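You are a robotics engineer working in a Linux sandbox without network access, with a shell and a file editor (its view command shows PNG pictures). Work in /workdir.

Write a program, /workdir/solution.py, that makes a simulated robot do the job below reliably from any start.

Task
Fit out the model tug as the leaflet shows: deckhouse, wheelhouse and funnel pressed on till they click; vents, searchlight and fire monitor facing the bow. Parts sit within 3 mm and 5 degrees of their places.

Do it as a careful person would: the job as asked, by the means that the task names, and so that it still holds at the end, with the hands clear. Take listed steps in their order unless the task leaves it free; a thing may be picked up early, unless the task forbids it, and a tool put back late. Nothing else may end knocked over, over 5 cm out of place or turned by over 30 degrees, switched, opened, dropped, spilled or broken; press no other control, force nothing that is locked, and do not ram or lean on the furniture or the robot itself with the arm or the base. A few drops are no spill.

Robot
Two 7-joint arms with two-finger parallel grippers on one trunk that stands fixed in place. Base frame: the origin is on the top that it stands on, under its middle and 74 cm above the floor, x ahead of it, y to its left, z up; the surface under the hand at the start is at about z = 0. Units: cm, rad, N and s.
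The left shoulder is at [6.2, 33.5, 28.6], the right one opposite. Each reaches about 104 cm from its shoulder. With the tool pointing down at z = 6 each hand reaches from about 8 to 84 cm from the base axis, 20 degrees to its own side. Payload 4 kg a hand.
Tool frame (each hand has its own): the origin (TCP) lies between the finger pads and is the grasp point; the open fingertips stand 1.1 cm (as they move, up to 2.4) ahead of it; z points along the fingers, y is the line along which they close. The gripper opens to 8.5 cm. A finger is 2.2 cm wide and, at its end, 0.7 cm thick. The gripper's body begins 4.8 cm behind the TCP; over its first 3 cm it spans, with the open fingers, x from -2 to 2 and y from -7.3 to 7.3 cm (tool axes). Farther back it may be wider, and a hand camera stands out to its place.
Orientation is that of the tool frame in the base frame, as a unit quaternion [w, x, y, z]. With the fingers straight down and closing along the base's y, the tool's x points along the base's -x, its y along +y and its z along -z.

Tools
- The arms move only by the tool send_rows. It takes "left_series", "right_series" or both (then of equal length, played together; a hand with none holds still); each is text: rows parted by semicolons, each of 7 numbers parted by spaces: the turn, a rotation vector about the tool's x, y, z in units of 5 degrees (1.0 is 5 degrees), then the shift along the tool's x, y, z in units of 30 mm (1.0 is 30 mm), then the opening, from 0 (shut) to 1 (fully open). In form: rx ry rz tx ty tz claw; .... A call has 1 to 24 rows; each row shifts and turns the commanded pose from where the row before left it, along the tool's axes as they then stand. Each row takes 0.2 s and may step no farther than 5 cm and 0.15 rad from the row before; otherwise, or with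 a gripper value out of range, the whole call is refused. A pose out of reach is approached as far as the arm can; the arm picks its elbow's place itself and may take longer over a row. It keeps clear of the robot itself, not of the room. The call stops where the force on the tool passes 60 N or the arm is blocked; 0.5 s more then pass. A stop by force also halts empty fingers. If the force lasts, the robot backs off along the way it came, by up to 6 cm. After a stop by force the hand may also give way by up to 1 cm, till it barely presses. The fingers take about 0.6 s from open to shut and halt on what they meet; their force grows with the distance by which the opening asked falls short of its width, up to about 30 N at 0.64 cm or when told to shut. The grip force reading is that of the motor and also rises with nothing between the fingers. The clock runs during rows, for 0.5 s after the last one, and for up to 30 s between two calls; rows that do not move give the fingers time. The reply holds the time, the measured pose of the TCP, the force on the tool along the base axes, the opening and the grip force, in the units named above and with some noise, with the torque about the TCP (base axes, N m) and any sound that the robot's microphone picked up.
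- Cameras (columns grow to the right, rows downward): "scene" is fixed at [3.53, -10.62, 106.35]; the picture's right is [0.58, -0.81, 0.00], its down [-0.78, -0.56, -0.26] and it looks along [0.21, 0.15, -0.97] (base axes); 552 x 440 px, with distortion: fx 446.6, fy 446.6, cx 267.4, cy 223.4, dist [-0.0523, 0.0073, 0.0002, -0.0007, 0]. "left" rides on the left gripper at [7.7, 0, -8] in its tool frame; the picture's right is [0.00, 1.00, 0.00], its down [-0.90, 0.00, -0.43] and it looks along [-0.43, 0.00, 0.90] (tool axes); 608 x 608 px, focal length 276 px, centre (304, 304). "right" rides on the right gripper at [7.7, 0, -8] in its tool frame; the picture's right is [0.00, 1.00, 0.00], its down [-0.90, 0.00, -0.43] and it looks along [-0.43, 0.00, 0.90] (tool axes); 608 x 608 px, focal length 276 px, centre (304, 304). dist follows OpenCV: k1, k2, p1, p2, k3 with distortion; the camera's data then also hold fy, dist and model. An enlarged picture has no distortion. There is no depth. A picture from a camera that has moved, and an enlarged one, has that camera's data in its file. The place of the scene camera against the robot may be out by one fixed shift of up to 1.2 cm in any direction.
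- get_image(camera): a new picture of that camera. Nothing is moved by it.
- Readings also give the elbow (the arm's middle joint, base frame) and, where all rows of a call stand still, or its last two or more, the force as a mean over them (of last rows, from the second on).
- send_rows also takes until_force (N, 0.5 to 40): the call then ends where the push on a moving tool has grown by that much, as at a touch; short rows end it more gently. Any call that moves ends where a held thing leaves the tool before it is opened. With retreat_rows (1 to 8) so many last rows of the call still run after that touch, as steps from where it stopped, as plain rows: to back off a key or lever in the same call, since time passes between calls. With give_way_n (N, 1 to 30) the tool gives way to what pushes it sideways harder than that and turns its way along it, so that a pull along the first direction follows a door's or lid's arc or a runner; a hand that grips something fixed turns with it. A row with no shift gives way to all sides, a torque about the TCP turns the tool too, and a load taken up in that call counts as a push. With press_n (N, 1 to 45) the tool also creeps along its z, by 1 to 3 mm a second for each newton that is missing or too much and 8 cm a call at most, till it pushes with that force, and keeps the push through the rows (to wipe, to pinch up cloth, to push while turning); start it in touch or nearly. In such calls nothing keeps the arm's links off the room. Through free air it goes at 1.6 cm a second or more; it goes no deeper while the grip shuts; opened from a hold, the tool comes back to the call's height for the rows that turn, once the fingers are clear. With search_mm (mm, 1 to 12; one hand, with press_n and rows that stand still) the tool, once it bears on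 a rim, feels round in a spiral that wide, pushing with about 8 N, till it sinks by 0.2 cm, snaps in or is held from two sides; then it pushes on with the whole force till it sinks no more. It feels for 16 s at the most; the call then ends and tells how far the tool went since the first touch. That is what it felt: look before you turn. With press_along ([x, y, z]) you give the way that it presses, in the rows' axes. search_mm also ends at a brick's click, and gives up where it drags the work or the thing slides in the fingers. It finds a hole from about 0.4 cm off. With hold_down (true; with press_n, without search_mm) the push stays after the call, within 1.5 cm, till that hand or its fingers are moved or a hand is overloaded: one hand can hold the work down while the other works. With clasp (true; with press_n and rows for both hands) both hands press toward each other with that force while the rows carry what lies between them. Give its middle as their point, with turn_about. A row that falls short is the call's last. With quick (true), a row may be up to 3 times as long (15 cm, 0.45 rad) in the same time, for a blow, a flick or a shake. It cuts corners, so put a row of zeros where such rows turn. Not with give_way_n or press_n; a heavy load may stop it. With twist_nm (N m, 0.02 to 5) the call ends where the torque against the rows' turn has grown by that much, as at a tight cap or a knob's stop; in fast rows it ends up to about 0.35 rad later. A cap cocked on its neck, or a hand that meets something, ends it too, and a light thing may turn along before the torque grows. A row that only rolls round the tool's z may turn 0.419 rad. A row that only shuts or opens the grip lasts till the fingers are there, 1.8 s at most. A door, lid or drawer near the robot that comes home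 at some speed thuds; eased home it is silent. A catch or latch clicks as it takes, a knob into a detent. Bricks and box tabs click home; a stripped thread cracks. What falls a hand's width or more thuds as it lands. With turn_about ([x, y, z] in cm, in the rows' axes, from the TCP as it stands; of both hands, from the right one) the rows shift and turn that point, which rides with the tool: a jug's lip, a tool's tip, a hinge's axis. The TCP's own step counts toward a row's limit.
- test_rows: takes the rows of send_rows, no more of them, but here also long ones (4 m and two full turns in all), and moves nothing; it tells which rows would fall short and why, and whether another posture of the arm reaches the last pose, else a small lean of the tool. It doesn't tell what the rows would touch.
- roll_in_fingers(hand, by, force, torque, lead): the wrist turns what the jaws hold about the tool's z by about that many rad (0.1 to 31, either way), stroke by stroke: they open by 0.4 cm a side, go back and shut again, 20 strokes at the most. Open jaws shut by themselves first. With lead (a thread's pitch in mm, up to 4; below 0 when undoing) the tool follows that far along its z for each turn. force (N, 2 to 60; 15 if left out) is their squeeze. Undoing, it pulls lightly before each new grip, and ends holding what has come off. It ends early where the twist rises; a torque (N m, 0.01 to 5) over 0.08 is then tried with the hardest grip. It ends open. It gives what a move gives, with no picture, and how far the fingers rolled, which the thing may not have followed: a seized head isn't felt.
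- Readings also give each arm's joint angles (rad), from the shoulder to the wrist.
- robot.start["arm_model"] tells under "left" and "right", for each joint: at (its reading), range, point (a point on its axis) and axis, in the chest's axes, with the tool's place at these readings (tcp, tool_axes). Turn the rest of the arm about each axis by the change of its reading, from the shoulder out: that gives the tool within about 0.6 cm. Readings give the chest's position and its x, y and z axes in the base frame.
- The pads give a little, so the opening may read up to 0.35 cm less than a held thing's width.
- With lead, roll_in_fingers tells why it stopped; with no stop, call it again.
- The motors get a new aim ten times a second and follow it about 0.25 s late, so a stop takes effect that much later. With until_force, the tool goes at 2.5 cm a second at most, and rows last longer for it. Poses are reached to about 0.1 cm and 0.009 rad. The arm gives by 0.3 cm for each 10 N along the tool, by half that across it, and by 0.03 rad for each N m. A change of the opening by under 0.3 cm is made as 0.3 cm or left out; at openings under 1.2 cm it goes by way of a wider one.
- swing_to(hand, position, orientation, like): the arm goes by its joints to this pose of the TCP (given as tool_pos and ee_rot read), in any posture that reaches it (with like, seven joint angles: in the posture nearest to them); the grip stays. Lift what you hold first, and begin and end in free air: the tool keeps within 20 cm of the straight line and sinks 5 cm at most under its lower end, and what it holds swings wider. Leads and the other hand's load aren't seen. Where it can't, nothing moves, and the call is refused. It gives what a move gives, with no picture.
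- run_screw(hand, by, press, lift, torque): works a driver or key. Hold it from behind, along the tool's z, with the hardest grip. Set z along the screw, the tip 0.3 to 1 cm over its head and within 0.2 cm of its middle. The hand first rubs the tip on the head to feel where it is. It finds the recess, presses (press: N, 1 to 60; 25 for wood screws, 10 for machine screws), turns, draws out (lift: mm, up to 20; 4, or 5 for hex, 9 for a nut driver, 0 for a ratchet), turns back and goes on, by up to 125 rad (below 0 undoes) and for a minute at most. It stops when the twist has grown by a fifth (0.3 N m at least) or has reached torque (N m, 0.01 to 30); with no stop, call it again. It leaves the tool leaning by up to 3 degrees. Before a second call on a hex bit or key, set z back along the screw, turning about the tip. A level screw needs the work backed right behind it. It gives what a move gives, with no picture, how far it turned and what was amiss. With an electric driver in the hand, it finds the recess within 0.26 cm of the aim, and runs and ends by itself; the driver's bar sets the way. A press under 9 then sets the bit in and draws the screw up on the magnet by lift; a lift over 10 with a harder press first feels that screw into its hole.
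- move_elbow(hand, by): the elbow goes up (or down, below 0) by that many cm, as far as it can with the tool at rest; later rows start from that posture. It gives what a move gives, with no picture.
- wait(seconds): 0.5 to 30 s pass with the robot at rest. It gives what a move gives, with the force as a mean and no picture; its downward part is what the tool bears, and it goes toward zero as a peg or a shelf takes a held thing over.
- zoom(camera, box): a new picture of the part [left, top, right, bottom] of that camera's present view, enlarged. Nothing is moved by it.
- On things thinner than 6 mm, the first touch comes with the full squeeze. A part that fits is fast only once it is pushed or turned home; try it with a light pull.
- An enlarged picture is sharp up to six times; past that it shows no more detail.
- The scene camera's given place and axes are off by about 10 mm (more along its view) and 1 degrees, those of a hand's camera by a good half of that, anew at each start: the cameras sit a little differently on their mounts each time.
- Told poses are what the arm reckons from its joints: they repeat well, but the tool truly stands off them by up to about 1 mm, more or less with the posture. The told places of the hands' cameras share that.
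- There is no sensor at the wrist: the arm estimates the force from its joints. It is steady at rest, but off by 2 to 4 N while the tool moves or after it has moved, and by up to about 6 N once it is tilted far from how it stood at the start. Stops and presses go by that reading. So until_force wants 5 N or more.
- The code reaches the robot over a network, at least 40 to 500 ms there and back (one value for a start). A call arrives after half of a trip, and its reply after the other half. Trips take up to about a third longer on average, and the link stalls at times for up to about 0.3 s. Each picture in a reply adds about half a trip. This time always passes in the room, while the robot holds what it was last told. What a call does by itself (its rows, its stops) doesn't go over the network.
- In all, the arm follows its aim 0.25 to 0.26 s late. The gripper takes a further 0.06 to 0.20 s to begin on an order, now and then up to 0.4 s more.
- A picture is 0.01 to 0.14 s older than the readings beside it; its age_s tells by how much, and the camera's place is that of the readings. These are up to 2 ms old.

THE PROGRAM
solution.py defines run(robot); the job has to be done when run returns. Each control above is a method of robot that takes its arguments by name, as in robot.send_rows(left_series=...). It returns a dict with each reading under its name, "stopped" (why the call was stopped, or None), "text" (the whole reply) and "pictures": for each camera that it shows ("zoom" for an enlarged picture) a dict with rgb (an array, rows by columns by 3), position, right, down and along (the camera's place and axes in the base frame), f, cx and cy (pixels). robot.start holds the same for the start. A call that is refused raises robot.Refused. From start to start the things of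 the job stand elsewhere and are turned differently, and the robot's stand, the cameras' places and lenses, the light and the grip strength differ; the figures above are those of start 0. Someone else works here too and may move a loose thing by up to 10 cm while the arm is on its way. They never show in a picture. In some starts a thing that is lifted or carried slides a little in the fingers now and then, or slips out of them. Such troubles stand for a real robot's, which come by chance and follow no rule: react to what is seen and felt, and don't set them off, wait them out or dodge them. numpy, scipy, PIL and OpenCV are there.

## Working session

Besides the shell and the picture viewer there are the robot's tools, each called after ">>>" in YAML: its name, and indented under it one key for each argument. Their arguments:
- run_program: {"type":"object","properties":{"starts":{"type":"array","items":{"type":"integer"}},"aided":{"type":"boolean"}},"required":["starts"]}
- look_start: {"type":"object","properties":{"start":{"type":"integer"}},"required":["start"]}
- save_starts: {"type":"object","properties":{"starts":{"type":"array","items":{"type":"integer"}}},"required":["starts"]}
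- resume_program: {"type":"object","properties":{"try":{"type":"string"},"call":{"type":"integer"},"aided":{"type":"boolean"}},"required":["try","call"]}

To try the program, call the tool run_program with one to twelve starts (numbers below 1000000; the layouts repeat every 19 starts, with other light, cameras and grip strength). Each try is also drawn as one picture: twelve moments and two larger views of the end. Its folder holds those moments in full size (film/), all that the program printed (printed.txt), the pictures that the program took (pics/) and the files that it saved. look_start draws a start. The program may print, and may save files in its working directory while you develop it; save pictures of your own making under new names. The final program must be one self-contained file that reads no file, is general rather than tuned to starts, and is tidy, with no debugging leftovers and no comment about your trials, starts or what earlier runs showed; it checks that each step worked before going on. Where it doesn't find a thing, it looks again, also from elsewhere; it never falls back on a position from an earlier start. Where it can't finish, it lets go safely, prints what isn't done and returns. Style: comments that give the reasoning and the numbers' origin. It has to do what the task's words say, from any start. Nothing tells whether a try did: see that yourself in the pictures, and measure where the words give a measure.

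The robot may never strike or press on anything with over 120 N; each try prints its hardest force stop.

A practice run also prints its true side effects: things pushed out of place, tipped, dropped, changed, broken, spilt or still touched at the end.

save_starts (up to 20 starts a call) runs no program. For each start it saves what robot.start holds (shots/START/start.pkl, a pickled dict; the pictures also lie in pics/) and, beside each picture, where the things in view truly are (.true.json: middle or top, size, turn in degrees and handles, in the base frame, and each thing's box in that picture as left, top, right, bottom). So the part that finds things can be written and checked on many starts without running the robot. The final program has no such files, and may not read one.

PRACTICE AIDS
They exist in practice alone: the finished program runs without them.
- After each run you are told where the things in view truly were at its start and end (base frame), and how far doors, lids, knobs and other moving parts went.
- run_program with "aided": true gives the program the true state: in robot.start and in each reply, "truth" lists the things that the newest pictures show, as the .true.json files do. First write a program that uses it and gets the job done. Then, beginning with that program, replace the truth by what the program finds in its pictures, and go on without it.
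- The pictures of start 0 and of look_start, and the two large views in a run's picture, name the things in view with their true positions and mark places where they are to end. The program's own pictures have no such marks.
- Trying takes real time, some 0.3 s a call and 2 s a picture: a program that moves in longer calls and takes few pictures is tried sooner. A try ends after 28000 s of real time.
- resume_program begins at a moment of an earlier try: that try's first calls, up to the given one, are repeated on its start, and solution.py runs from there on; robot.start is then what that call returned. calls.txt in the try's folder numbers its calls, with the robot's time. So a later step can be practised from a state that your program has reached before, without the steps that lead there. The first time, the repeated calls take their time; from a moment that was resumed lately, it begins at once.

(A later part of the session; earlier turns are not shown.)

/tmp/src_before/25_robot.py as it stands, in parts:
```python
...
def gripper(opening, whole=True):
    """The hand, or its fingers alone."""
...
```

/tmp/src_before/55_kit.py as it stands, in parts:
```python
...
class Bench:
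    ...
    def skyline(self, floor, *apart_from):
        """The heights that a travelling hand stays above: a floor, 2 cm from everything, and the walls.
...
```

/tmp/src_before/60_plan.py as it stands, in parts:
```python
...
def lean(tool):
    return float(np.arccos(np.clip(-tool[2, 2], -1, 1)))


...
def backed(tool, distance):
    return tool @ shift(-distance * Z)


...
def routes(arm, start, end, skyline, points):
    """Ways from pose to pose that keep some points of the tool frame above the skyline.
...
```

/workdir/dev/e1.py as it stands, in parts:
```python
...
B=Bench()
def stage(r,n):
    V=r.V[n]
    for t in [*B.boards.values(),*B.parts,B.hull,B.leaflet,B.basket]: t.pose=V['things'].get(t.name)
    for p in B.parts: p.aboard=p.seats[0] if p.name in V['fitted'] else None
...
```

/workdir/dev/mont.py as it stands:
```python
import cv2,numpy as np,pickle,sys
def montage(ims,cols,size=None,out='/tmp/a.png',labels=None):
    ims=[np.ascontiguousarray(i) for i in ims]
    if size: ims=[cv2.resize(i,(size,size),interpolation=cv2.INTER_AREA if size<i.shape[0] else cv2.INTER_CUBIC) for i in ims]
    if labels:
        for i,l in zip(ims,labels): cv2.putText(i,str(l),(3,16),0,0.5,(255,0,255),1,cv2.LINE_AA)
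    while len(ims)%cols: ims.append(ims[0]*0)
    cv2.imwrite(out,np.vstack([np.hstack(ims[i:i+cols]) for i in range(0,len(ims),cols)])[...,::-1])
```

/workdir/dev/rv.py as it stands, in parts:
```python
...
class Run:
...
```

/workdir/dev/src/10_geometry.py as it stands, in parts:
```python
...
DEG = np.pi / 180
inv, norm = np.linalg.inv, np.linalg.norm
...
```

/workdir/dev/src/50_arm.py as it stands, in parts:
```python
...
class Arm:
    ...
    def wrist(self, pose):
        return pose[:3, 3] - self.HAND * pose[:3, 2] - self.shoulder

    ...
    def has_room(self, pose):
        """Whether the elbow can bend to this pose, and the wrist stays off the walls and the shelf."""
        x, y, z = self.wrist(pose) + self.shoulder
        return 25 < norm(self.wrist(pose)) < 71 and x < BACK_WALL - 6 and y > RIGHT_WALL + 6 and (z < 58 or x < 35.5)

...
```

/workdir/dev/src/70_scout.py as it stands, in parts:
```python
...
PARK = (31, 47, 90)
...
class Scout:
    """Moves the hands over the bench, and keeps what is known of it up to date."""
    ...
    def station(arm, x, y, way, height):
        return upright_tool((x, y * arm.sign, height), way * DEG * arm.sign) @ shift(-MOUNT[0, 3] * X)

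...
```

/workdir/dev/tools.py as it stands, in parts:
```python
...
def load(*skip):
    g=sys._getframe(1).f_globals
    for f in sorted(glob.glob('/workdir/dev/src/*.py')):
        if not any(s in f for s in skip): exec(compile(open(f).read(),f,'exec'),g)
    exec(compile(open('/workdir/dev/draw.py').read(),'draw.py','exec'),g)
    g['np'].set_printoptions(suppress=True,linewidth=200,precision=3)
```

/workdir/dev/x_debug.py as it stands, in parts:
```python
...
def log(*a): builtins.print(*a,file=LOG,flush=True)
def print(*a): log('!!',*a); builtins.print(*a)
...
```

```bash
cd /workdir/dev; cat src/80_job.py; cat x_debug.py; ls /workdir /workdir/runs 2>/dev/null | head -60
```

```text
# ---------------------------------------------------------------- handling a part

ON_PEG = 0.4  # a part that stays this far over its seat stands on top of a peg: they are 0.6 to 0.85 cm tall
OVER_PEGS = 1.0


class Transfer:
    """One move: a part is taken, and then fitted or set down."""

    def __init__(self, scout, move):
        self.scout, self.bench, self.move = scout, scout.bench, move
        self.arm, self.part, self.grip = move.arm, move.part, move.grip

    def carry_out(self):
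        self.take()
        origin, target = self.part.pose, self.move.target
        seat = inv(self.bench.hull.pose) @ target
        try:
            if self.move.final and norm((origin - target)[:3, 3]) < 0.25 and origin[2, 2] > 0.999:
                self.turn_on_peg(seat)
                return
            self.go_to(shift(LIFT * Z) @ origin, 5)
            self.check_grip(self.look())
            if self.move.final:
                self.fit_on(seat)
            else:
                self.set_down(target)
        except (Setback, self.arm.robot.Refused):
            if self.holds():
                self.put_back(origin)
            raise

    def take(self):
        arm, part, grip = self.arm, self.part, self.grip
        back = standoff(part, grip)
        arm.opening = min(grip.width + 3, FULLY_OPEN)
        self.scout.travel(arm, backed(part.pose @ grip.tool, back))
        view = arm.look(part.surroundings(0.5))
        self.bench.stage([view], part)
        pose = settle_level(part.shape, [view], part.pose, 0.2, 1.5 * DEG, [0.35, 0.2, 0.1])
        if support(part.shape, [view], pose).outline < 0.4:  # colours do not tell here, in the hand's shadow
            raise Setback(f"the {part.name} does not lie as it did")
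        part.pose, tool = pose, pose @ grip.tool
        arm.opening = min(grip.width + self.move.spare, FULLY_OPEN)
        arm.go([backed(tool, back - 0.5)], rest=2)
        if arm.go([backed(tool, 0.3)], 2.5, until_force=8):
            arm.go([tool], 2.5, 1, until_force=8)
        if arm.distance(tool) < 0.25:
            arm.trim(tool, 0.07)
            arm.grip(0)
        if abs(arm.width - grip.width) > 0.4:
            part.bad_grips.append(grip)
            self.let_go(self.move.spare)
            raise Setback(f"the fingers did not get hold of the {part.name}")
        # The closing fingers centre the part; across them it stays where it was.
        self.grip = grip._replace(tool=grip.tool @ shift((inv(tool) @ arm.pose)[:3, 3] * (1, 0, 1)))

    def holds(self):
        return self.arm.opening == 0 and self.arm.width > 0.12

    def carried(self):
        return self.arm.pose @ inv(self.grip.tool)

    def check_hold(self):
        if not self.holds():
            self.part.lose(self.arm.pose[:3, 3])
            raise Setback(f"the {self.part.name} slipped out of the fingers")

    def go_to(self, pose, speed):
        """Move the part straight to a pose."""
        done = self.arm.go([pose @ self.grip.tool], speed, 1)
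        self.check_hold()
        if not done:
            raise Setback(f"the {self.part.name} was stopped on its way")

    def carry_to(self, pose, floor):
        """Move the part over everything to a pose."""
        ways = routes(self.arm, self.arm.pose, pose @ self.grip.tool, self.bench.skyline(floor, self.part),
                      load_points(self.part, self.grip))
        try:
            if not self.arm.follow(ways, 14):
                raise Setback(f"the {self.arm.side} arm finds no way with the {self.part.name}")
        finally:
            self.check_hold()

    def look(self, *more_points):
        self.part.pose = self.carried()
        return self.arm.look(np.vstack([self.part.surroundings(0.5), *more_points]))

    def check_grip(self, view):
        """See whether the part has slid between the pads, and if so where it is now.

        One view tells little about distance. So a small shift is taken for an error of the grip,
        which is sideways, and a larger one for a slide, which goes down unless the view is against that.
        """
        part, tool = self.part, view.hand[1]
        self.bench.stage([view], part)
        expected, pinch = tool @ inv(self.grip.tool), apply(tool, (fingertip(self.grip.width) - 0.6) * Z)
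        across = tool[:3, 1]
        ways = np.array([unit(np.cross(across, Z)), across, -Z])

        def slid(x):  # sideways, across the pads, down, pitch between the pads, and roll about its own axis
            return shift(x[:3] @ ways) @ about(pinch, turn(across * x[3])) @ expected @ turn(Z * x[4])

        def attempt(start, spread):
            x = start + fit([(part.shape, view)], lambda x: [inv(view.camera) @ slid(start + x)], spread, [0.3, 0.2, 0.1, 0.06])
            return support(part.shape, [view], slid(x)).outline, x

        outline, x = attempt(np.zeros(5), [0.1, 0.1, 1e-3, 1e-4, 1e-4])
        sliding = [0.01, 0.05, 0.4, 6 * DEG, 8 * DEG if part.rolls else 1e-4]
        if outline < max(0.45, attempt(np.zeros(5), sliding)[0] - 0.12) or abs(x[0]) > 0.12:
            starts = grid([0], [0], (0, 0.4, 0.8), (0, -0.2, 0.2), (0, -0.35, 0.35) if part.rolls else [0])
            outline, x = max([(outline - 0.06, x)] + [attempt(start, sliding) for start in starts], key=lambda pair: pair[0])
            if outline < 0.55:
                starts = grid((0, -0.5, 0.5), [0], (0, 0.5), (0, -0.3, 0.3), [0])
                outline, x = max([(outline, x)] + [attempt(start, [0.2, *sliding[1:]]) for start in starts], key=lambda pair: pair[0])
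            if outline < 0.36:
                raise Setback(f"the {part.name} is not in the fingers as it should be")
            print(f"The {part.name} has slid in the fingers.")
        part.pose, self.grip = slid(x), self.grip._replace(tool=inv(slid(x)) @ tool)

    def let_go(self, spare):
        self.arm.grip(max(self.grip.width, self.arm.width * self.holds()) + spare)
        self.arm.go([backed(self.arm.pose, standoff(self.part, self.grip))], 4)

    def lay(self, target):
        """Lower the part until it touches, and leave it there."""
        self.arm.go([shift(height * Z) @ target @ self.grip.tool for height in (1, -0.4)], 1, until_force=5)
        self.let_go(SET_FREE)
        self.part.pose = target

    def set_down(self, target):
        self.carry_to(shift(2 * Z) @ target, LIFT)
        self.check_grip(self.look())
        self.lay(target)

    def put_back(self, origin):
        """Leave the part where it came from, or failing that on whatever is beneath it."""
        try:
            self.go_to(shift(LIFT * Z) @ self.carried(), 5)
            self.carry_to(shift(LIFT * Z) @ origin, LIFT)
            self.lay(origin)
        finally:
            if self.holds():
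                self.lay(shift(-self.carried()[2, 3] * Z) @ self.carried())

    def take_aim(self, seat):
        """Look at the part and its seat together, so that the camera's errors cancel. Gives the seat's pose."""
        bench = self.bench
        target = bench.hull.pose @ seat
        view = self.look(apply(target, self.part.shape.corners), target[:3, 3] + box(3.5, 3.5, 0))
        self.check_grip(view)
        return bench.hull.pose @ seat if self.scout.see_ship([view], target[:3, 3]) else None

    def fit_on(self, seat):
        arm, part, bench = self.arm, self.part, self.bench
        floor, clicks = bench.ship_top() + 1, arm.clicks
        hover = shift((floor - seat[2, 3]) * Z)  # over all of the ship, in case that has been moved
        for _ in range(4):
            self.carry_to(hover @ bench.hull.pose @ seat, floor)
            target = self.take_aim(seat)
            if target is None:
                self.scout.find_ship([arm.look(bench.hull.surroundings(10), 25)])
                continue
            self.go_to(shift(self.leeway(target) + (OVER_PEGS + 0.3) * Z) @ target, 4)
            target = self.take_aim(seat)
            if target is not None and self.thread(target):
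                break
            self.go_to(shift((floor - self.carried()[2, 3]) * Z) @ self.carried(), 4)
        else:
            raise Setback(f"the {part.name} does not go onto its pegs")
        if part.clicks:
            self.press_till_click(clicks)
        self.leave_aboard(seat)
        if part.clicks and arm.clicks == clicks:  # the pads slid along it: push on its top instead
            arm.grip(0)
            clear = arm.pose
            arm.go([target @ self.grip.tool], 1.5, until_force=6)
            self.press_till_click(clicks)
            arm.go([clear], 4)
        if part.clicks and arm.clicks == clicks:
            print(f"The {part.name} was not heard to click.")

    def turn_on_peg(self, seat):
        """A part that sits on its peg but faces the wrong way need not come off."""
        spin = turn_between(self.part.pose, self.move.target)[2]
        self.arm.go([about(self.part.pose[:3, 3], turn(Z * spin)) @ self.arm.pose], 4, 1)
        self.leave_aboard(seat)

    def leave_aboard(self, seat):
        part = self.part
        part.pose, part.aboard = self.bench.hull.pose @ seat, seat
        opened = gripper(round(self.grip.width + LET_GO, 1))
        cramped = gap(opened, part.pose @ self.grip.tool, self.bench.things(part)) < 0
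        self.let_go(0.75 * LET_GO if cramped else LET_GO)

    def leeway(self, target):
        """The step aside that keeps part and hand farthest from their neighbours on the way down to the pegs."""
        others, hand = self.bench.things(self.part), gripper(round(self.grip.width, 1))
        if gap(hand, target @ self.grip.tool, others) < 0:
            raise Setback(f"the fingers are in the way of the {self.part.name} as they hold it now")

        def room(aside):
            pose = shift(aside + 1.5 * Z) @ target
            return gap(hand, pose @ self.grip.tool, others, gap(self.part.body, pose, others, 0.4))

        return max(0.25 * grid((0, -1, 1), (0, -1, 1), [0]) @ target[:3, :3].T, key=room)

    def thread(self, target):
        """Lower the part onto its pegs. Tells whether it went on."""
        arm, home = self.arm, target @ self.grip.tool
        arm.trim(shift(OVER_PEGS * Z) @ home, 0.04)
        arm.go([shift(-0.3 * Z) @ home], 0.6, until_force=6)
        self.check_hold()
        arm.press_down(10, 5)  # the pegs' cones draw it in
        if (arm.pose - home)[2, 3] > ON_PEG:
            arm.press_down(10, 2, search_mm=3)
        self.check_hold()
        return (arm.pose - home)[2, 3] < ON_PEG

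    def press_till_click(self, clicks):
        """Push fits take up to 24 N, and the force is told to within 6 N."""
        for force in (30, 40):
            if self.arm.clicks == clicks:
                self.arm.press_down(force, 10)


# ---------------------------------------------------------------- the job

MOST_TURN = 3 * DEG  # of the 5 degrees allowed: two views tell a turn to within 2
MOST_MOVES = 10  # for one part: three at the most if all goes well


def inspect(scout, part):
    """Look at a fitted part. One that is not well within 3 mm and 5 degrees of its place counts as loose again."""
    views, bench = scout.visit_ship(part), scout.bench
    seated = bench.hull.pose @ part.aboard
    bench.stage(views, part)
    pose = settle(part.shape, views, seated, [0.1, 0.1, 0.3, DEG, DEG, 6 * DEG], [0.4, 0.2, 0.1, 0.06])
    off, turned_by = apply(pose, part.shape.centre) - part.centre, turn_between(seated, pose)
    if len(part.seats) > 2:  # round
        turned_by[2] = 0
    if not convincing(support(part.shape, views, pose), 0.4) or norm(off - 0.1 * Z) > 0.25 or norm(turned_by) > MOST_TURN:
        print(f"The {part.name} does not sit right.")
        if not part.clicks:
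            part.pose, part.aboard = pose, None


def next_move(scout, part):
    """A move that brings a part on, by either arm; else one that clears a neighbour out of its way."""
    bench = scout.bench
    scout.locate(part)
    for other in bench.parts:
        if other.pose is None:
            scout.locate(other)
    for arm in sorted(scout.arms, key=lambda arm: norm(arm.shoulder - part.centre)):
        if move := plan(bench, scout.use(arm), part):
            return move
    gaps = {other: norm(other.centre - part.centre) - other.shape.radius - part.shape.radius
            for other in bench.loose() if other is not part}
    for other in sorted((other for other in gaps if gaps[other] < 5), key=gaps.get):
        scout.locate(other)
        if move := plan_aside(bench, scout.active, other):
            return move
    raise Setback(f"there is no way to take the {part.name}")


def persist(robot, done, step, tries):
    """Repeat a step until it is done."""
    for _ in range(tries):
        if not done():
            try:
                step()
            except (Setback, robot.Refused) as setback:
                print(f"Setback: {setback}.")
    if not done():
        raise Setback("too many tries")


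def fit_out(robot, scout):
    def advance():
        Transfer(scout, next_move(scout, part)).carry_out()
        if part.aboard is not None:
            inspect(scout, part)

    scout.unfold()
    for arm in scout.arms:
        persist(robot, lambda: arm in scout.calibrated, lambda: scout.get_bearings(arm), 3)
    for part in scout.bench.parts:
        persist(robot, lambda: part.aboard is not None, advance, MOST_MOVES)
    # The parts that stand on a single peg may have been brushed round since.
    for part in scout.bench.parts[:-1]:
        if part.rolls and not part.clicks:
            inspect(scout, part)
            persist(robot, lambda: part.aboard is not None, advance, MOST_MOVES)


def run(robot):
    scout = Scout(robot)
    try:
        fit_out(robot, scout)
    except (Setback, robot.Refused) as setback:
        print(f"Stopped: {setback}.")
    try:
        scout.use(None)
    except (Setback, robot.Refused) as setback:
        print(f"The hand is not parked: {setback}.")
    left = [part.name for part in scout.bench.parts if part.aboard is None]
    print("Not fitted: " + ", ".join(left) + "." if left else "The tug is fitted out.")
# ---- development hooks
import pickle,time,sys,traceback,re,builtins
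np.set_printoptions(suppress=True,linewidth=220,precision=2)
LOG=open('log.txt','w'); REC=[]; T0=time.time(); SC=[]; NV=[0]; TRUTH={}; NOW=[0]; CUR=[None]; ELB=[0]
def log(*a): builtins.print(*a,file=LOG,flush=True)
def print(*a): log('!!',*a); builtins.print(*a)
def six(T): return f"{T[:3,3]} {(turn_between(np.eye(4),T)/DEG).round(1)}"
def wrap(owner,name):
    def deco(f):
        old=getattr(owner,name) if owner else globals()[name]
        new=lambda *a,**k:f(old,*a,**k)
        setattr(owner,name,new) if owner else globals().__setitem__(name,new)
    return deco
def caller(n=3):
    while sys._getframe(n).f_code.co_name.startswith('<'): n+=1
    return sys._getframe(n).f_code.co_name
TN={'hull':'tug hull','deckhouse':'white deckhouse','wheelhouse':'brown wheel','port vent':'vent','starboard vent':'vent'}
def true_of(name,c):
    L=[t for k,v in TRUTH.items() if TN.get(name,name) in k for t in v]
    return min(L,key=lambda t:norm(c-t['centre'])) if L else None
def vs(name,shape,p):
    c=apply(p,shape.centre); t=true_of(name,c); s=f"c={c} t{angle(p[:3,2],Z)/DEG:.0f} y{np.arctan2(p[1,0],p[0,0])/DEG:.0f}"
    return s+(f" TRUE d={(t['centre']-c).round(1)} t{t['tilt']} y{t['yaw']:.0f}" if t else '')
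def ev(r): return f"{r[0]:.0f}:{r[1]*100:.0f}/{r[2]*100:.0f}/{r[3]*100:.0f}"
@wrap(Scout,'__init__')
def _(old,s,r): SC.append(s); old(s,r)
@wrap(View,'__init__')
def _(old,v,picture,w):
    old(v,picture,w); v.n=NV[0]; NV[0]+=1; rgb=picture['rgb']; s=255/max(255,np.percentile(rgb[::3,::3],99.95))
    cv2.imwrite(f'v{v.n:03d}.jpg',cv2.convertScaleAbs(rgb,alpha=float(s))[...,::-1],[cv2.IMWRITE_JPEG_QUALITY,95,cv2.IMWRITE_JPEG_SAMPLING_FACTOR,cv2.IMWRITE_JPEG_SAMPLING_FACTOR_444])
@wrap(Arm,'look')
def _(old,a,*x,**k):
    v=old(a,*x,**k); b=SC[0].bench
    v.rec=dict(kind='view',truth=dict(TRUTH),n=v.n,f=v.f,centre=v.centre,told=v.told,camera=v.camera,w=a.width,side=a.side,by=caller(),pose=a.pose,things={t.name:t.pose for t in b.things()},fitted=[p.name for p in b.fitted()],call=CALLS[0])
    REC.append(v.rec); return v
def note(by,name,views,pose,r):
    for v in views: v.rec['camera']=v.camera
    REC.append(dict(kind='fit',by=by,name=name,views=[v.n for v in views],pose=pose,ev=tuple(r)))
@wrap(Arm,'go')
def _(old,a,poses,*x,**k):
    r=old(a,poses,*x,**k); R=a.reply; c=caller()
    extra=' '.join(l for l in R['text'].split('\n') if not l.startswith(('left_','right_','time_s','chest','truth','head pan')) and 'joints allow' not in l)
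    extra=re.sub(r'stopped in row (\d+) \(\w+ hand\): the force on the tool (has )?gr\w+ by',r'stop\1',extra)
    if k.keys()-{'rest'} and (c!='take' or R['stopped']) or extra or c=='grip':
        log(f"   go {c} #{CALLS[0]} t={R['time_s']:.0f} {' '.join(f'{q}={v}' for q,v in k.items() if q not in ('press_along','rest'))} p={a.pose[:3,3]} F={np.round(R[a.side+'_ft_force'])} w={a.width}",extra[:260])
    return r
@wrap(Arm,'trim')
def _(old,a,p,tol):
    n=CALLS[0]; old(a,p,tol)
    if CALLS[0]-n>2 or a.distance(p)>tol: log(f'   trim {CALLS[0]-n} calls, left {(a.pose-p)[:3,3]} {norm(turn_between(a.pose,p)):.4f}')
@wrap(Arm,'swing')
def _(old,a,p): log('  SWING',a.side,a.reply[a.side+'_joint angles'],a.posture(p)); return old(a,p)
def name_of(shape): return ([t.name for t in [SC[0].bench.hull]+SC[0].bench.parts if t.shape is shape]+[None])[0]
PEND=[]
@wrap(None,'support')
def _(old,shape,views,pose):
    r=old(shape,views,pose); n=name_of(shape); c=caller()
    if c in('check_neighbours','see_ship','attempt'):
        n=n or 'board'
        if r.shown>.2 or c=='attempt': PEND.append(f"{n[:4]*(c!='attempt')}{r[1]*100:.0f}"+(f"/{r[2]*100:.0f}" if c=='check_neighbours' else ''))
    elif n and c not in('likeliest','find_upright'):
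        log(f'  {c} {n} v{[v.n for v in views]} {ev(r)}',vs(n,shape,pose)); note(c,n,views,pose,r)
        if c=='inspect':
            p=[p for p in SC[0].bench.parts if p.name==n][0]; log('  SEATED',n,apply(pose,shape.centre)-p.centre,(turn_between(p.pose,pose)/DEG).round(1))
    return r
def pend(): s=' '.join(PEND[:9]); PEND.clear(); return s
@wrap(None,'likeliest')
def _(old,shape,views,poses):
    if PEND: log('  others',pend())
    p,r=old(shape,views,poses); n=name_of(shape)
    if p is None: log('  nothing for',n); return p,r
    log(f'  found {n} v{[v.n for v in views]} {ev(r)} low {apply(p,shape.corners)[:,2].min():.2f}',vs(n,shape,p)); note('find_part',n,views,p,r)
    return p,r
def planned(old,b,arm,p,*x):
    t=time.time(); m=old(b,arm,p,*x)
    log(f"PLAN {old.__name__[5:]} {p.name} {arm.side} {time.time()-t:.0f}s at {time.time()-T0:.0f}s #{CALLS[0]}",m and f"final={m.final} w={m.grip.width:.2f} y={m.grip.tool[:3,1]} tip={apply(m.grip.tool,fingertip(m.grip.width)*Z)} lean {lean(p.pose@m.grip.tool)/DEG:.0f}->{lean(m.target@m.grip.tool)/DEG:.0f} spare {m.spare} take={(p.pose@m.grip.tool)[:3,3]} leave={(m.target@m.grip.tool)[:3,3]}")
    return m
wrap(None,'plan')(planned); wrap(None,'plan_aside')(planned)
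@wrap(Transfer,'check_grip')
def _(old,j,view):
    g=j.grip; c=j.part.shape.centre
    try: old(j,view)
    finally:
        log(f'  grip v{view.n}',pend(),apply(inv(j.grip.tool),c)-apply(inv(g.tool),c),(turn_between(inv(g.tool),inv(j.grip.tool))/DEG).round(1),f'w={j.arm.width}',vs(j.part.name,j.part.shape,j.part.pose).split('] ',1)[1]); note('check_grip',j.part.name,[view],j.part.pose,(0,0,0,0))
@wrap(Transfer,'thread')
def _(old,j,target):
    r=old(j,target); log('  thread',r,(j.arm.pose-target@j.grip.tool)[:3,3]); return r
@wrap(Transfer,'carry_out')
def _(old,j):
    CUR[0]=j
    try: old(j)
    finally: CUR[0]=None
@wrap(Scout,'see_ship')
def _(old,j,views,spot):
    b=j.bench.hull.pose; r=old(j,views,spot); a=j.bench.hull.pose
    log('  ship',r,pend(),(apply(a@inv(b),spot)-spot)[:2],(turn_between(b,a)/DEG).round(2)[2]); note('see_ship','hull',views,a,(0,0,0,0)); return r
CALLS=[0]
class Proxy:
    def __init__(s,r): s._r=r
    def __getattr__(s,n):
        v=getattr(s._r,n)
        if n in('start','Refused'): return v
        def f(**k):
            CALLS[0]+=1; r=v(**k); new={}
            if 'right_elbow' in r: ELB[0]=min(ELB[0],r['right_elbow'][1])
            if n=='send_rows' and 'right_series' in k and r['right_elbow'][1]<-47: log('   WIDE',CALLS[0],r['right_elbow'],r['right_tool_pos'],r['right_joint angles'])
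            if n=='move_elbow': log('   elbow',k['hand'],r[k['hand']+'_elbow'],r['stopped'] or '')
            for t in [t for t in r.get('truth') or [] if 'tilt' in t and 'yaw' in t]: new.setdefault(t['name'],[]).append(t)
            for name,L in new.items():
                j=CUR[0]; mine=j and j.arm.opening==0 and TN.get(j.part.name,j.part.name) in name
                for t in L:
                    O=TRUTH.get(name,[])
                    if len(O)>=len(L) and not mine:
                        o=min(O,key=lambda o:norm(np.subtract(o['centre'],t['centre'])))
                        if norm(np.subtract(o['centre'],t['centre']))>.25 or abs(o['tilt']-t['tilt'])>2 or abs(wrapped((o['yaw']-t['yaw'])*DEG))>2.5*DEG:
                            log(f"  ** MOVED #{CALLS[0]} {name} {o['centre']} y{o['yaw']:.0f} t{o['tilt']} -> {t['centre']} y{t['yaw']:.0f} t{t['tilt']}")
                if 'vent' in name and len(L)==1 and len(TRUTH.get(name,[]))==2: L=L+[max(TRUTH[name],key=lambda o:norm(np.subtract(o['centre'],L[0]['centre'])))]
                TRUTH[name]=L
            return r
        return f
def verdict(robot):
    for cam in('scene','left','right'): robot.get_image(camera=cam)
    h=true_of('hull',np.zeros(3)); H=shift((*h['centre'][:2],0))@turn(Z*h['yaw']*DEG); out=[]
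    for p in SC[0].bench.parts:
        c=apply(H@p.seats[0],p.shape.centre); t=true_of(p.name,c); n=len(p.seats)
        d=(t['centre']-c)@H[:3,:3]; y=wrapped(n*(t['yaw']-h['yaw'])*DEG)/DEG/n*(n<3)
        log('FINAL',p.name,d,round(y),t['tilt'])
        if norm(d)>.3 or abs(y)>2.5 or t['tilt']>2: out.append(f"{p.name} {d.round(1)} y{y:.0f} t{t['tilt']}")
    print('off:',out)
@wrap(None,'run')
def _(old,robot):
    P=Proxy(robot)
    try:
        old(P)
        if TRUTH: verdict(P)
    except Exception: log(traceback.format_exc()); print(traceback.format_exc()[-500:])
    pickle.dump(REC,open('rec.pkl','wb')); print(f"{time.time()-T0:.0f}s real, cpu {time.process_time():.0f}, {__import__('resource').getrusage(0).ru_maxrss//1024} MB, elbow {ELB[0]:.0f}")
/workdir:
data
dev
pics
runs
shots
solution.py
start0

/workdir/runs:
002_start0
003_start7
005_start11
005_start15
006_start0
006_start5
007_start0
008_start190
008_start191
008_start192
008_start193
008_start194
008_start195
008_start196
008_start197
008_start198
008_start199
008_start200
008_start201
009_start202
009_start203
009_start204
009_start205
009_start206
009_start207
009_start208
010_start13
010_start9
011_start13
011_start9
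012_start9
014_start190
014_start194
014_start197
015_start194
016_start210
016_start211
016_start212
016_start213
016_start214
016_start215
016_start216
016_start219
016_start221
016_start223
016_start225
016_start226
017_start211
017_start212
017_start213
```

```bash
cd /workdir/dev; cat lg; echo ----; cat q3.py; echo ----; cat e1.py; echo ---; cat ed.py; echo ---; cat p1.py; echo; cat src/25_robot.py
```

```text
#!/bin/bash
grep -v "elbow" /workdir/runs/$1/log.txt | sed 's/  */ /g; s/\[ /[/g; s/ \]/]/g; s/stopped in row/row/; s/(left hand)//; s/(right hand)//; s/: the force on the tool changed.*/touch/; s/; the commanded pose.*//; s/-0\. /0 /g; s/-0\.\]/0]/g; s/\b0\. /0 /g' | cut -c1-${2:-175}
----
from q2 import *
import rv
G=rv.__dict__
C=Counter()
def w(name):
    old=G[name]
    def f(*a,**k):
        r=old(*a,**k)
        if name=='routes': r=list(r)
        C[name,sys._getframe(1).f_code.co_name,r is not None and (r==0 or bool(r)) and r is not False]+=1; return r
    G[name]=f
for n in('pickup','tightness','can_do','routes'): w(n)
print(B.free_spots(arms['left'],p))
for s in ('left',):
    t=time.time(); m=G['plan'](B,arms[s],p); print(s,m and (m.target,m.grip),C,time.time()-t)
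----
from rv import *
from collections import defaultdict
B=Bench()
def stage(r,n):
    V=r.V[n]
    for t in [*B.boards.values(),*B.parts,B.hull,B.leaflet,B.basket]: t.pose=V['things'].get(t.name)
    for p in B.parts: p.aboard=p.seats[0] if p.name in V['fitted'] else None
TH={t.name:t for t in B.parts+[B.hull]}
if __name__=='__main__':
  out=defaultdict(list)
  for d in sys.argv[1:]:
    r=Run(d)
    for f in r.F:
        stage(r,f['views'][-1]); V=[r.view(n) for n in f['views']]; t=TH[f['name']]
        B.stage(V,t); e=support(t.shape,V,f['pose'])
        out[f['by']+str(len(V)),f['name']].append(f"{e[1]*100:.0f}/{e[2]*100:.0f}")
  for by in sorted({k[0] for k in out}):
    print(by,'|',' | '.join(k[1][:6]+' '+' '.join(v[:6]) for k,v in out.items() if k[0]==by))
---
def sub(f,a,b,n=1):
    t=open(f).read(); assert t.count(a)>=1,(f,a); open(f,'w').write(t.replace(a,b) if n==0 else t.replace(a,b,n))
def block(f,start,end,new):
    t=open(f).read(); a=t.index(start); b=t.index(end,a+1) if end else len(t); open(f,'w').write(t[:a]+new+t[b:])
---
from sv import *
C=pickle.load(open('cal19.pkl','rb')); F=pickle.load(open('furn.pkl','rb'))
class R: start=pickle.load(open(glob.glob('/workdir/shots/*/start.pkl')[0],'rb'))
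Arm.reaches=lambda s,p:True
arms={s:Arm(R,s) for s in ('left','right')}
b=Bench()
def setup(k):
    b.hull.pose=C[k,'left'][1]; b.leaflet.pose=F[k,'left','leaf']; b.basket.pose=F[k,'left','basket']
    for s in arms: b.boards[s].pose=F[k,s,'board']; arms[s].pose=upright_tool((31,25*arms[s].sign,22),0)
    f=pickle.load(open(f'/workdir/data/found{k}.pkl','rb'))
    for p in b.parts:
        i=[i for i,x in enumerate(f) if x[0] in p.name][0]; T=f.pop(i)[2]; p.aboard=None
        c=apply(T,p.shape.centre); Rm=T[:3,:3]
        if angle(T[:3,2],Z)<6*DEG: Rm=(tip_onto(T[:3,2],Z)@T)[:3,:3]
        p.pose=resting(p.shape,Rm[None],c,[0 if apply(T,p.shape.corners)[:,2].min()<.45 else .9])[0]
if __name__=='__main__':
  for k in map(int,sys.argv[1:]):
    setup(k); line=f'{k}: '; t0=time.time()
    for p in b.parts:
        line+=f'{p.name[:5]}'
        for it in range(4):
            arm=arms['left' if p.centre[1]>0 else 'right']; t1=time.time()
            m=plan(b,arm,p); tl=angle(p.pose[:3,2],Z)/DEG
            if tl>5: line+=f'<{tl:.0f}>'
            if m is None: line+=' NONE!!'; break
            ax='xyz'[np.abs(m.grip.tool[:3,1]).argmax()]+'~'*int(np.abs(m.grip.tool[:3,1]).max()<.99)
            line+=f'({ax}{lean(p.pose@m.grip.tool)/DEG:.0f},{lean(m.target@m.grip.tool)/DEG:.0f}'+{1.5:'',.9:'t',.5:'T'}[m.spare]+(f" d{d:.1f}" if (d:=apply(m.target,p.shape.corners)[:,2].min()%.88)>.05 and d<.87 and not m.final else '')+(f' {time.time()-t1:.0f}s' if time.time()-t1>8 else '')+')'
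            p.pose=m.target if m.final else resting(p.shape,m.target[None,:3,:3],apply(m.target,p.shape.centre),[.9*(b.heights(p)[b.cells(m.target[None,:3,3])][0]>.5)])[0]
            if m.final: break
        p.aboard=p.seats[0]; b.move_ship(b.hull.pose); line+=' '
    print(line.replace('0,0)',')'),f'{time.time()-t0:.0f}s',flush=True)

# ---------------------------------------------------------------- the robot's own shape

# The hand camera in the tool frame, as the robot's description gives it.
MOUNT = frame(Y, unit(np.array([-0.902, 0, -0.431])), unit(np.array([-0.431, 0, 0.902])), (7.7, 0, -8))
DOWN = frame(-X, Y, -Z)
FULLY_OPEN, PAD_HALF_WIDTH, PAD_LENGTH = 8.5, 1.1, 3.8
BACK_WALL, RIGHT_WALL = 67, -59  # x and y that the hands keep within: the room's walls lie just beyond


def fingertip(opening):
    """How far the fingertips stand ahead of the TCP: they swing on 5.7 cm links, from 2.4 to 1.1 cm."""
    return np.sqrt(5.7 ** 2 - (opening / 2 - 0.63) ** 2) - 3.3


@lru_cache(None)
def hand_body():
    """Palm, wrist and camera in the tool frame: from the description, and as the other hand's camera shows them."""
    solids = [np.vstack([box(1.5, 1.8, (-5, -4.8)), box(2.0, 4.4, (-11, -7.5))]), rod((0, 0, -9.8), (0, 0, -35), 4.3, 12),
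              box((-6.0, -3.0), 2.1, (-12.5, -8.0)), box((3.5, 9.4), 4.8, (-17.5, -13.2)),
              apply(MOUNT, box(1.6, 1.6, (-3.2, -0.2)))]
    return Shape([(None, points) for points in solids], spacing=0.5)


@lru_cache(None)
def gripper(opening, whole=True):
    """The hand, or its fingers alone."""
    y, z = opening / 2, fingertip(opening)
    swing = opening / FULLY_OPEN
    knuckle = box(1.45, (y, y + 3.2), (z - 5.9, z - 4.3))
    elbow = box(1.6, (4.0, 6.2 + 1.1 * swing), (-7.3 - 2.1 * swing, -6.0 - 2.1 * swing))
    finger = [box(PAD_HALF_WIDTH, (y, y + 0.7), (z - PAD_LENGTH, z)), box(0.8, (y + 0.6, y + 1.32), (z - 4.4, z - 0.6)),
              np.vstack([knuckle, box(1.4, (y, y + 1.4), (z - 4.3, z - 3.7))]), np.vstack([knuckle, elbow]),
              np.vstack([box(2.0, (y, y + 1.4), (z - 6, z - 5.5)), box(2.0, (0.6, 2.0), (-8.5, -7.5))])]
    body = hand_body().solids if whole else []
    return Shape(both_sides([(None, points) for points in finger]) + [(None, points) for points in body], spacing=0.5)


def post():
    """The scene camera's post between the arms, in the base frame."""
    solids = [rod((-2, 0, 0), (-2, 0, 7), 5.3, 12), box((-12, 6.4), 2.9, (6.5, 11.2)), rod((-2, 0, 10), (-8, 0, 60), 2.3, 12)]
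    return Shape([(None, points) for points in solids], spacing=0.5)


def feet():
    """The columns on which the arms stand, in the base frame."""
    return Shape(both_sides([(None, rod((6, 33, 0), (6, 33, 34), 5.5, 12))]), spacing=0.5)
```

```bash
cd /workdir/dev; grep -n "PLAN\|!!\|MOVED" ../runs/017_start213/log.txt | cut -c1-260 | head -50
```

```text
28:PLAN  deckhouse left 3s at 526s #142 final=True w=4.80 y=[0. 1. 0.] tip=[0.  0.  0.8] lean 0->0 spare 1.5 take=[39.69 37.17  3.88] leave=[28.69  3.29  9.12]
53:PLAN  windlass right 2s at 642s #212 final=True w=1.96 y=[-1. -0. -0.] tip=[0.   0.04 0.4 ] lean 8->8 spare 1.5 take=[ 26.03 -24.39   3.67] leave=[24.34 -5.4   8.97]
75:PLAN  winch left 9s at 764s #273 final=False w=1.80 y=[1. 0. 0.] tip=[-0.    1.57  1.78] lean 40->40 spare 1.5 take=[22.59 35.52  4.51] leave=[40.7  31.56  4.49]
79:!! The winch has slid in the fingers.
88:PLAN  winch left 3s at 836s #317 final=True w=3.58 y=[ 0. -1.  0.] tip=[0.  0.  0.4] lean 0->0 spare 1.5 take=[38.1  29.88  3.58] leave=[32.74 10.63  8.88]
107:PLAN  lifeboat left 28s at 944s #365 final=True w=2.02 y=[-1. -0.  0.] tip=[0.  0.  0.9] lean 3->0 spare 1.5 take=[28.92 34.48  4.23] leave=[34.37 13.51  9.49]
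127:PLAN  flagstaff left 3s at 1025s #422 final=True w=1.08 y=[ 0. -1. -0.] tip=[-0.12  0.    0.88] lean 24->24 spare 1.5 take=[23.64 24.5   3.97] leave=[35.18 15.05  9.27]
145:PLAN  port vent left 3s at 1106s #474 final=True w=1.31 y=[1. 0. 0.] tip=[0.06 0.   1.4 ] lean 0->0 spare 1.5 take=[32.2  22.35  4.7 ] leave=[32.33  6.79 12.4 ]
165:PLAN  starboard vent left 6s at 1194s #528 final=True w=1.50 y=[0. 1. 0.] tip=[0.12 0.   2.13] lean 24->24 spare 1.5 take=[18.87 38.41  4.32] leave=[30.29  8.93 12.92]
169:  ** MOVED #542 cowl vent [17.8, 38.6, 1.6] y175 t5 -> [16.8, 38.2, 0.6] y163 t86
171:!! Setback: the fingers did not get hold of the starboard vent.
174:PLAN aside starboard vent left 4s at 1239s #562 final=False w=1.00 y=[0. 1. 0.] tip=[-0.29  0.    2.08] lean 35->35 spare 1.5 take=[17.9  37.55  3.13] leave=[35.05 26.12  4.01]
175:PLAN  starboard vent left 5s at 1239s #562 final=False w=1.00 y=[0. 1. 0.] tip=[-0.29  0.    2.08] lean 35->35 spare 1.5 take=[17.9  37.55  3.13] leave=[35.05 26.12  4.01]
177:!! Setback: the starboard vent does not lie as it did.
180:PLAN aside starboard vent left 5s at 1271s #586 final=False w=1.14 y=[0. 1. 0.] tip=[0.04 0.   1.47] lean 24->24 spare 1.5 take=[18.14 38.18  2.96] leave=[39.53 29.03  3.84]
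181:PLAN  starboard vent left 6s at 1271s #586 final=False w=1.14 y=[0. 1. 0.] tip=[0.04 0.   1.47] lean 24->24 spare 1.5 take=[18.14 38.18  2.96] leave=[39.53 29.03  3.84]
184:!! The starboard vent has slid in the fingers.
188:  ** MOVED #604 cowl vent [38.9, 30.0, 1.8] y158 t80 -> [39.0, 29.9, 1.5] y147 t86
192:PLAN  starboard vent left 5s at 1343s #623 final=False w=1.00 y=[-0.  1. -0.] tip=[-0.56 -0.    0.71] lean 48->39 spare 1.5 take=[38.53 30.56  3.72] leave=[36.13 26.    3.55]
206:PLAN  starboard vent left 2s at 1409s #667 final=True w=1.31 y=[1. 0. 0.] tip=[0.06 0.14 1.41] lean 8->8 spare 1.5 take=[34.01 26.13  4.69] leave=[29.69  8.22 12.39]
224:PLAN aside funnel left 7s at 1502s #718 final=False w=2.60 y=[ 0.86 -0.5  -0.  ] tip=[-0.37 -0.64  2.01] lean 24->24 spare 1.5 take=[16.81 26.44  2.81] leave=[45.   27.78  2.81]
225:PLAN  funnel left 8s at 1502s #718 final=False w=2.60 y=[ 0.86 -0.5  -0.  ] tip=[-0.37 -0.64  2.01] lean 24->24 spare 1.5 take=[16.81 26.44  2.81] leave=[45.   27.78  2.81]
234:PLAN  funnel left 4s at 1567s #755 final=False w=2.60 y=[0. 1. 0.] tip=[0.16 0.   1.46] lean 40->51 spare 1.5 take=[45.16 29.82  3.07] leave=[35.69 26.    3.81]
245:!! Setback: the left arm finds no way.
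246:!! Setback: the left arm finds no way.
247:!! Setback: the left arm finds no way.
248:!! Setback: the left arm finds no way.
249:!! Setback: the left arm finds no way.
250:!! Setback: the left arm finds no way.
251:!! Setback: the left arm finds no way.
252:!! Setback: the left arm finds no way.
253:!! Stopped: too many tries.
254:!! The hand is not parked: the left arm finds no way.
255:!! Not fitted: funnel, wheelhouse, roof, fire monitor, searchlight, mast.
269:!! off: ['funnel [-20.3  -6.5  -7.7] y0 t0', 'wheelhouse [31.3 16.8 -7.7] y18 t0', 'roof [ 15.9  18.  -10.1] y27 t0', 'fire monitor [ 25.3  14.4 -11.1] y-22 t0', 'searchlight [ 24.1   6.4 -11.1] y130 t0', 'mast [12.7 18.3 -7.7] y24 t0']
270:!! 1619s real, cpu 200, 287 MB, elbow -38
```

```bash
cd /workdir/dev; ./lg 017_start213 240 | sed -n '215,240p'; cat q2.py; cat rv.py; tail -8 ../runs/017_start213/calls.txt | cut -c1-300; ls ../runs/017_start213 | grep -v '^v[0-9]'
```

```text
 go grip #780 t=967 p=[35.66 26.03 3.91] F=[-3. 0 3.] w=4.25 
!! Setback: the left arm finds no way.
!! Setback: the left arm finds no way.
!! Setback: the left arm finds no way.
!! Setback: the left arm finds no way.
!! Setback: the left arm finds no way.
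!! Setback: the left arm finds no way.
!! Setback: the left arm finds no way.
!! Setback: the left arm finds no way.
!! Stopped: too many tries.
!! The hand is not parked: the left arm finds no way.
!! Not fitted: funnel, wheelhouse, roof, fire monitor, searchlight, mast.
FINAL deckhouse [0.1 -0.07 0.02] 0 0
FINAL windlass [0.06 0.03 -0.01] 1 0
FINAL winch [0.07 -0.11 -0.01] 0 0
FINAL lifeboat [0.11 -0.03 0.08] 1 0
FINAL flagstaff [0.13 -0.12 -0.04] 1 0
FINAL port vent [0.05 -0.07 0.] 1 0
FINAL starboard vent [0.12 -0.08 0.] 1 0
FINAL funnel [-20.28 -6.53 -7.67] 0 0
FINAL wheelhouse [31.32 16.78 -7.71] 18 0
FINAL roof [15.88 18.04 -10.1] 27 0
FINAL fire monitor [25.27 14.42 -11.06] -22 0
FINAL searchlight [24.06 6.36 -11.12] 130 0
FINAL mast [12.69 18.28 -7.71] 24 0
!! off: ['funnel [-20.3 -6.5 -7.7] y0 t0', 'wheelhouse [31.3 16.8 -7.7] y18 t0', 'roof [15.9 18. -10.1] y27 t0', 'fire monitor [25.3 14.4 -11.1] y-22 t0', 'searchlight [24.1 6.4 -11.1] y130 t0', 'mast [12.7 18.3 -7.7] y24 t0']
from e1 import *
import time
class R: start=pickle.load(open('/workdir/shots/4/start.pkl','rb'))
Arm.reaches=lambda s,p:True
arms={s:Arm(R,s) for s in ('left','right')}
r=Run('014_start194'); stage(r,106)
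f=[f for f in r.F if f['name']=='funnel'][1]; p=TH['funnel']; p.pose=resting(p.shape,f['pose'][None,:3,:3],apply(f['pose'],p.shape.centre),[0])[0]
arms['left'].pose=r.V[106]['pose']; arms['right'].pose=Scout.station(arms['right'],*PARK,32)
import glob,pickle,sys,os
exec('\n'.join(open(f).read() for f in sorted(glob.glob('/workdir/dev/src/*.py'))))
exec(open('/workdir/dev/draw.py').read())
from mont import montage
np.set_printoptions(suppress=True,linewidth=220,precision=2)
class Run:
    def __init__(s,d):
        s.d=d if '/' in d else '/workdir/runs/'+d; s.R=pickle.load(open(s.d+'/rec.pkl','rb'))
        s.V={r['n']:r for r in s.R if r['kind']=='view'}; s.F=[r for r in s.R if r['kind']=='fit']
    def view(s,n):
        r=s.V[n]; T=r['told']
        v=View(dict(rgb=cv2.imread(f'{s.d}/v{n:03d}.jpg')[...,::-1],f=r['f'],cx=r['centre'][0]+.5,cy=r['centre'][1]+.5,along=T[:3,2],down=T[:3,1],position=T[:3,3]),np.clip(r['w'],0,8.5))
        if not os.environ.get('NORGB'): v.rgb=cv2.imread(f'{s.d}/v{n:03d}.jpg')[...,::-1].astype('f4')
        v.camera=r['camera']; v.n=n; return v
777 961.7 s move_elbow
778 961.8 s zoom
779 965.2 s send_rows
780 966.8 s send_rows
781 968.6 s send_rows
782 969.0 s get_image
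783 969.2 s get_image
784 969.4 s get_image
calls.txt
film
film.png
log.txt
printed.txt
rec.pkl
solution.py
```

```bash
cd /workdir/dev; cat > q4.py <<'E'
from e1 import *
class R: start=pickle.load(open('/workdir/shots/4/start.pkl','rb'))
arms={s:Arm(R,s) for s in ('left','right')}
r=Run('017_start213'); n=max(r.V); stage(r,n); a=arms['left']
P=r.V[n]['pose'].copy(); P[:3,3]=(35.66,26.03,3.91); print(P)
a.pose=backed(P,5.5)
print('wrist',a.wrist(a.pose)+a.shoulder,norm(a.wrist(a.pose)),a.has_room(P),a.has_room(a.pose))
old=a.has_room
def hr(p):
    o=old(p); print(p[:3,3],round(lean(p)/DEG),a.wrist(p)+a.shoulder,round(norm(a.wrist(p))),o); return o
a.has_room=hr
print(len(list(routes(a,a.pose,Scout.station(a,*PARK,32),B.skyline(13),gripper(8.5).cloud))))
E
OMP_NUM_THREADS=1 python3 q4.py
```

```text
[[ 0.62  0.   -0.78 35.66]
 [ 0.   -1.   -0.   26.03]
 [-0.78  0.   -0.62  3.91]
 [ 0.    0.    0.    1.  ]]
wrist [64.2  26.19 26.66] 58.61969307880674 True False
0
```

```bash
cd /workdir/dev; cat > st.py <<'E'
import re,sys,glob
rows=[]
for f in sorted(sum([glob.glob(f'/workdir/runs/{p}*/log.txt') for p in sys.argv[2:]],[])):
    cur=None
    for l in open(f):
        if l.startswith('PLAN ') and 'final=' in l and not l.startswith('PLAN aside'):
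            m=re.match(r'PLAN +(.*?) (left|right) .*final=(\w+) w=([\d.]+) y=\[(.*?)\] tip=\[(.*?)\] lean (\d+)->(\d+) spare ([\d.]+)',l)
            y=[abs(float(v)) for v in m[5].split()]
            cur=dict(run=f.split('/')[3].replace('_start','/'),name=m[1],final=m[3]=='True',ax='xyz'[y.index(max(y))]+'~'*(max(y)<.99),l0=int(m[7]),l1=int(m[8]),w=m[4],ev=[]); rows.append(cur)
        elif cur:
            if l.startswith('!!') and 'off:' not in l and 'real' not in l and 'fitted' not in l: cur['ev'].append(l[3:].strip().replace('Setback: ','').replace('the '+cur['name'],'').replace('The '+cur['name'],'').replace(' in the fingers','').strip(' .'))
            if 'search_mm' in l: cur['ev'].append('SEARCH')
            if l.startswith('  thread False'): cur['ev'].append('NOTHREAD')
for r in rows:
    if eval(sys.argv[1],dict(r)): print(r['run'],r['name'],'F' if r['final'] else 's',r['ax'],r['w'],f"{r['l0']}>{r['l1']}",'; '.join(r['ev'][:6]))
print(len(rows),'moves')
E
python3 st.py "ev or (final and l0>30) or not final" 016 017
```

```text
016/210 deckhouse F y 4.80 0>0 has slid
016/210 funnel s y~ 2.60 8>8 slipped out of the fingers
016/210 funnel s x~ 2.71 8>8 has slid; has slid
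016/210 funnel s x 2.58 48>43 
016/210 roof F y 4.45 0>0 SEARCH
016/210 searchlight F x 1.38 24>24 SEARCH
016/221 winch s x 1.80 16>16 
016/221 lifeboat s y 2.76 0>52 
016/221 lifeboat F y 5.00 48>32 
016/221 flagstaff F y 1.08 16>16 does not sit right
016/221 funnel F x 2.72 16>16 SEARCH
016/221 searchlight F x 1.38 32>32 
016/223 deckhouse F y 4.80 0>0 has slid
016/223 port vent s x~ 1.43 16>16 the fingers did not get hold of
016/223 port vent s y~ 1.00 48>48 
016/223 port vent s y 1.48 48>46 
016/223 port vent F x 1.31 8>8 has slid
016/223 wheelhouse F y 3.88 0>0 has slid
016/223 fire monitor F y 1.10 8>8 SEARCH
016/225 deckhouse F y 4.80 7>0 has slid; SEARCH
016/225 winch F y 3.58 24>24 has slid; SEARCH
016/225 starboard vent F x 1.31 0>0 has slid
016/225 wheelhouse F x 3.82 0>0 does not lie as it did
016/225 wheelhouse F x 3.82 0>0 SEARCH
016/225 roof F y 4.45 0>0 has slid
016/225 fire monitor s y 0.81 8>8 
016/226 lifeboat F y 5.00 24>24 has slid
016/226 fire monitor F y 1.10 32>32 
017/211 deckhouse F y 4.80 10>0 has slid
017/211 windlass s x 1.96 17>39 
017/211 port vent s x 1.30 48>41 has slid
017/211 starboard vent s y~ 1.48 18>18 
017/211 wheelhouse F y 3.88 0>0 has slid
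017/211 roof F x 4.42 20>0 has slid
017/211 searchlight F x 1.38 0>0 slipped out of the fingers
017/211 mast F x 0.72 0>0 does not sit right
017/212 deckhouse F y 4.80 0>0 does not lie as it did
017/212 deckhouse F y 4.80 5>0 SEARCH; NOTHREAD; has slid
017/212 port vent s z 3.07 16>16 
017/212 port vent s x 1.39 56>32 
017/212 roof F y 4.45 7>16 SEARCH
017/212 searchlight F x 1.38 0>0 does not sit right
017/213 windlass F x 1.96 8>8 SEARCH
017/213 winch s x 1.80 40>40 has slid
017/213 starboard vent F y 1.50 24>24 the fingers did not get hold of
017/213 starboard vent s y 1.00 35>35 does not lie as it did
017/213 starboard vent s y 1.14 24>24 has slid
017/213 starboard vent s y 1.00 48>39 
017/213 funnel s x~ 2.60 24>24 
017/213 funnel s y 2.60 40>51 the left arm finds no way; the left arm finds no way; the left arm finds no way; the left arm finds no way; the left arm finds no way; the left arm finds no way
017/214 flagstaff F y 1.08 8>8 has slid
017/214 starboard vent s y 1.00 24>24 
017/214 starboard vent F y 1.36 55>32 has slid; slipped out of the fingers
017/214 starboard vent s z 3.15 2>2 
017/214 starboard vent F y 1.36 55>32 SEARCH; slipped out of the fingers
017/214 funnel s z 4.55 1>1 
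017/214 funnel s y~ 2.59 48>43 
017/214 mast s y 1.28 5>5 
017/214 mast s y 1.28 40>53 has slid
017/215 winch F y 3.58 32>32 
017/215 port vent F x 1.31 0>0 does not sit right
017/215 starboard vent F x 1.31 0>0 does not sit right
017/215 wheelhouse F x 3.82 8>8 SEARCH
017/215 roof F x 4.42 16>0 SEARCH
017/216 deckhouse F y 4.80 0>0 has slid
017/216 funnel F y 2.72 16>16 has slid
017/216 roof F y 4.45 0>0 has slid; SEARCH
017/216 fire monitor F y 1.10 0>0 does not sit right
017/216 searchlight s z 2.45 8>8 
017/216 searchlight s x 1.38 32>57 
017/216 searchlight F x 1.38 0>0 does not sit right
017/216 mast F x 0.72 0>0 has slid; has slid; SEARCH; NOTHREAD; SEARCH; NOTHREAD
017/219 windlass F x 1.96 8>8 has slid
017/219 winch s y 3.58 48>48 has slid
017/219 flagstaff s x 2.07 16>16 
017/219 port vent F x 1.31 16>16 has slid; does not sit right
017/219 starboard vent F x 1.31 8>8 has slid; does not sit right
017/219 roof F y 4.45 0>0 has slid
017/219 fire monitor F y 1.10 8>8 has slid
196 moves
```

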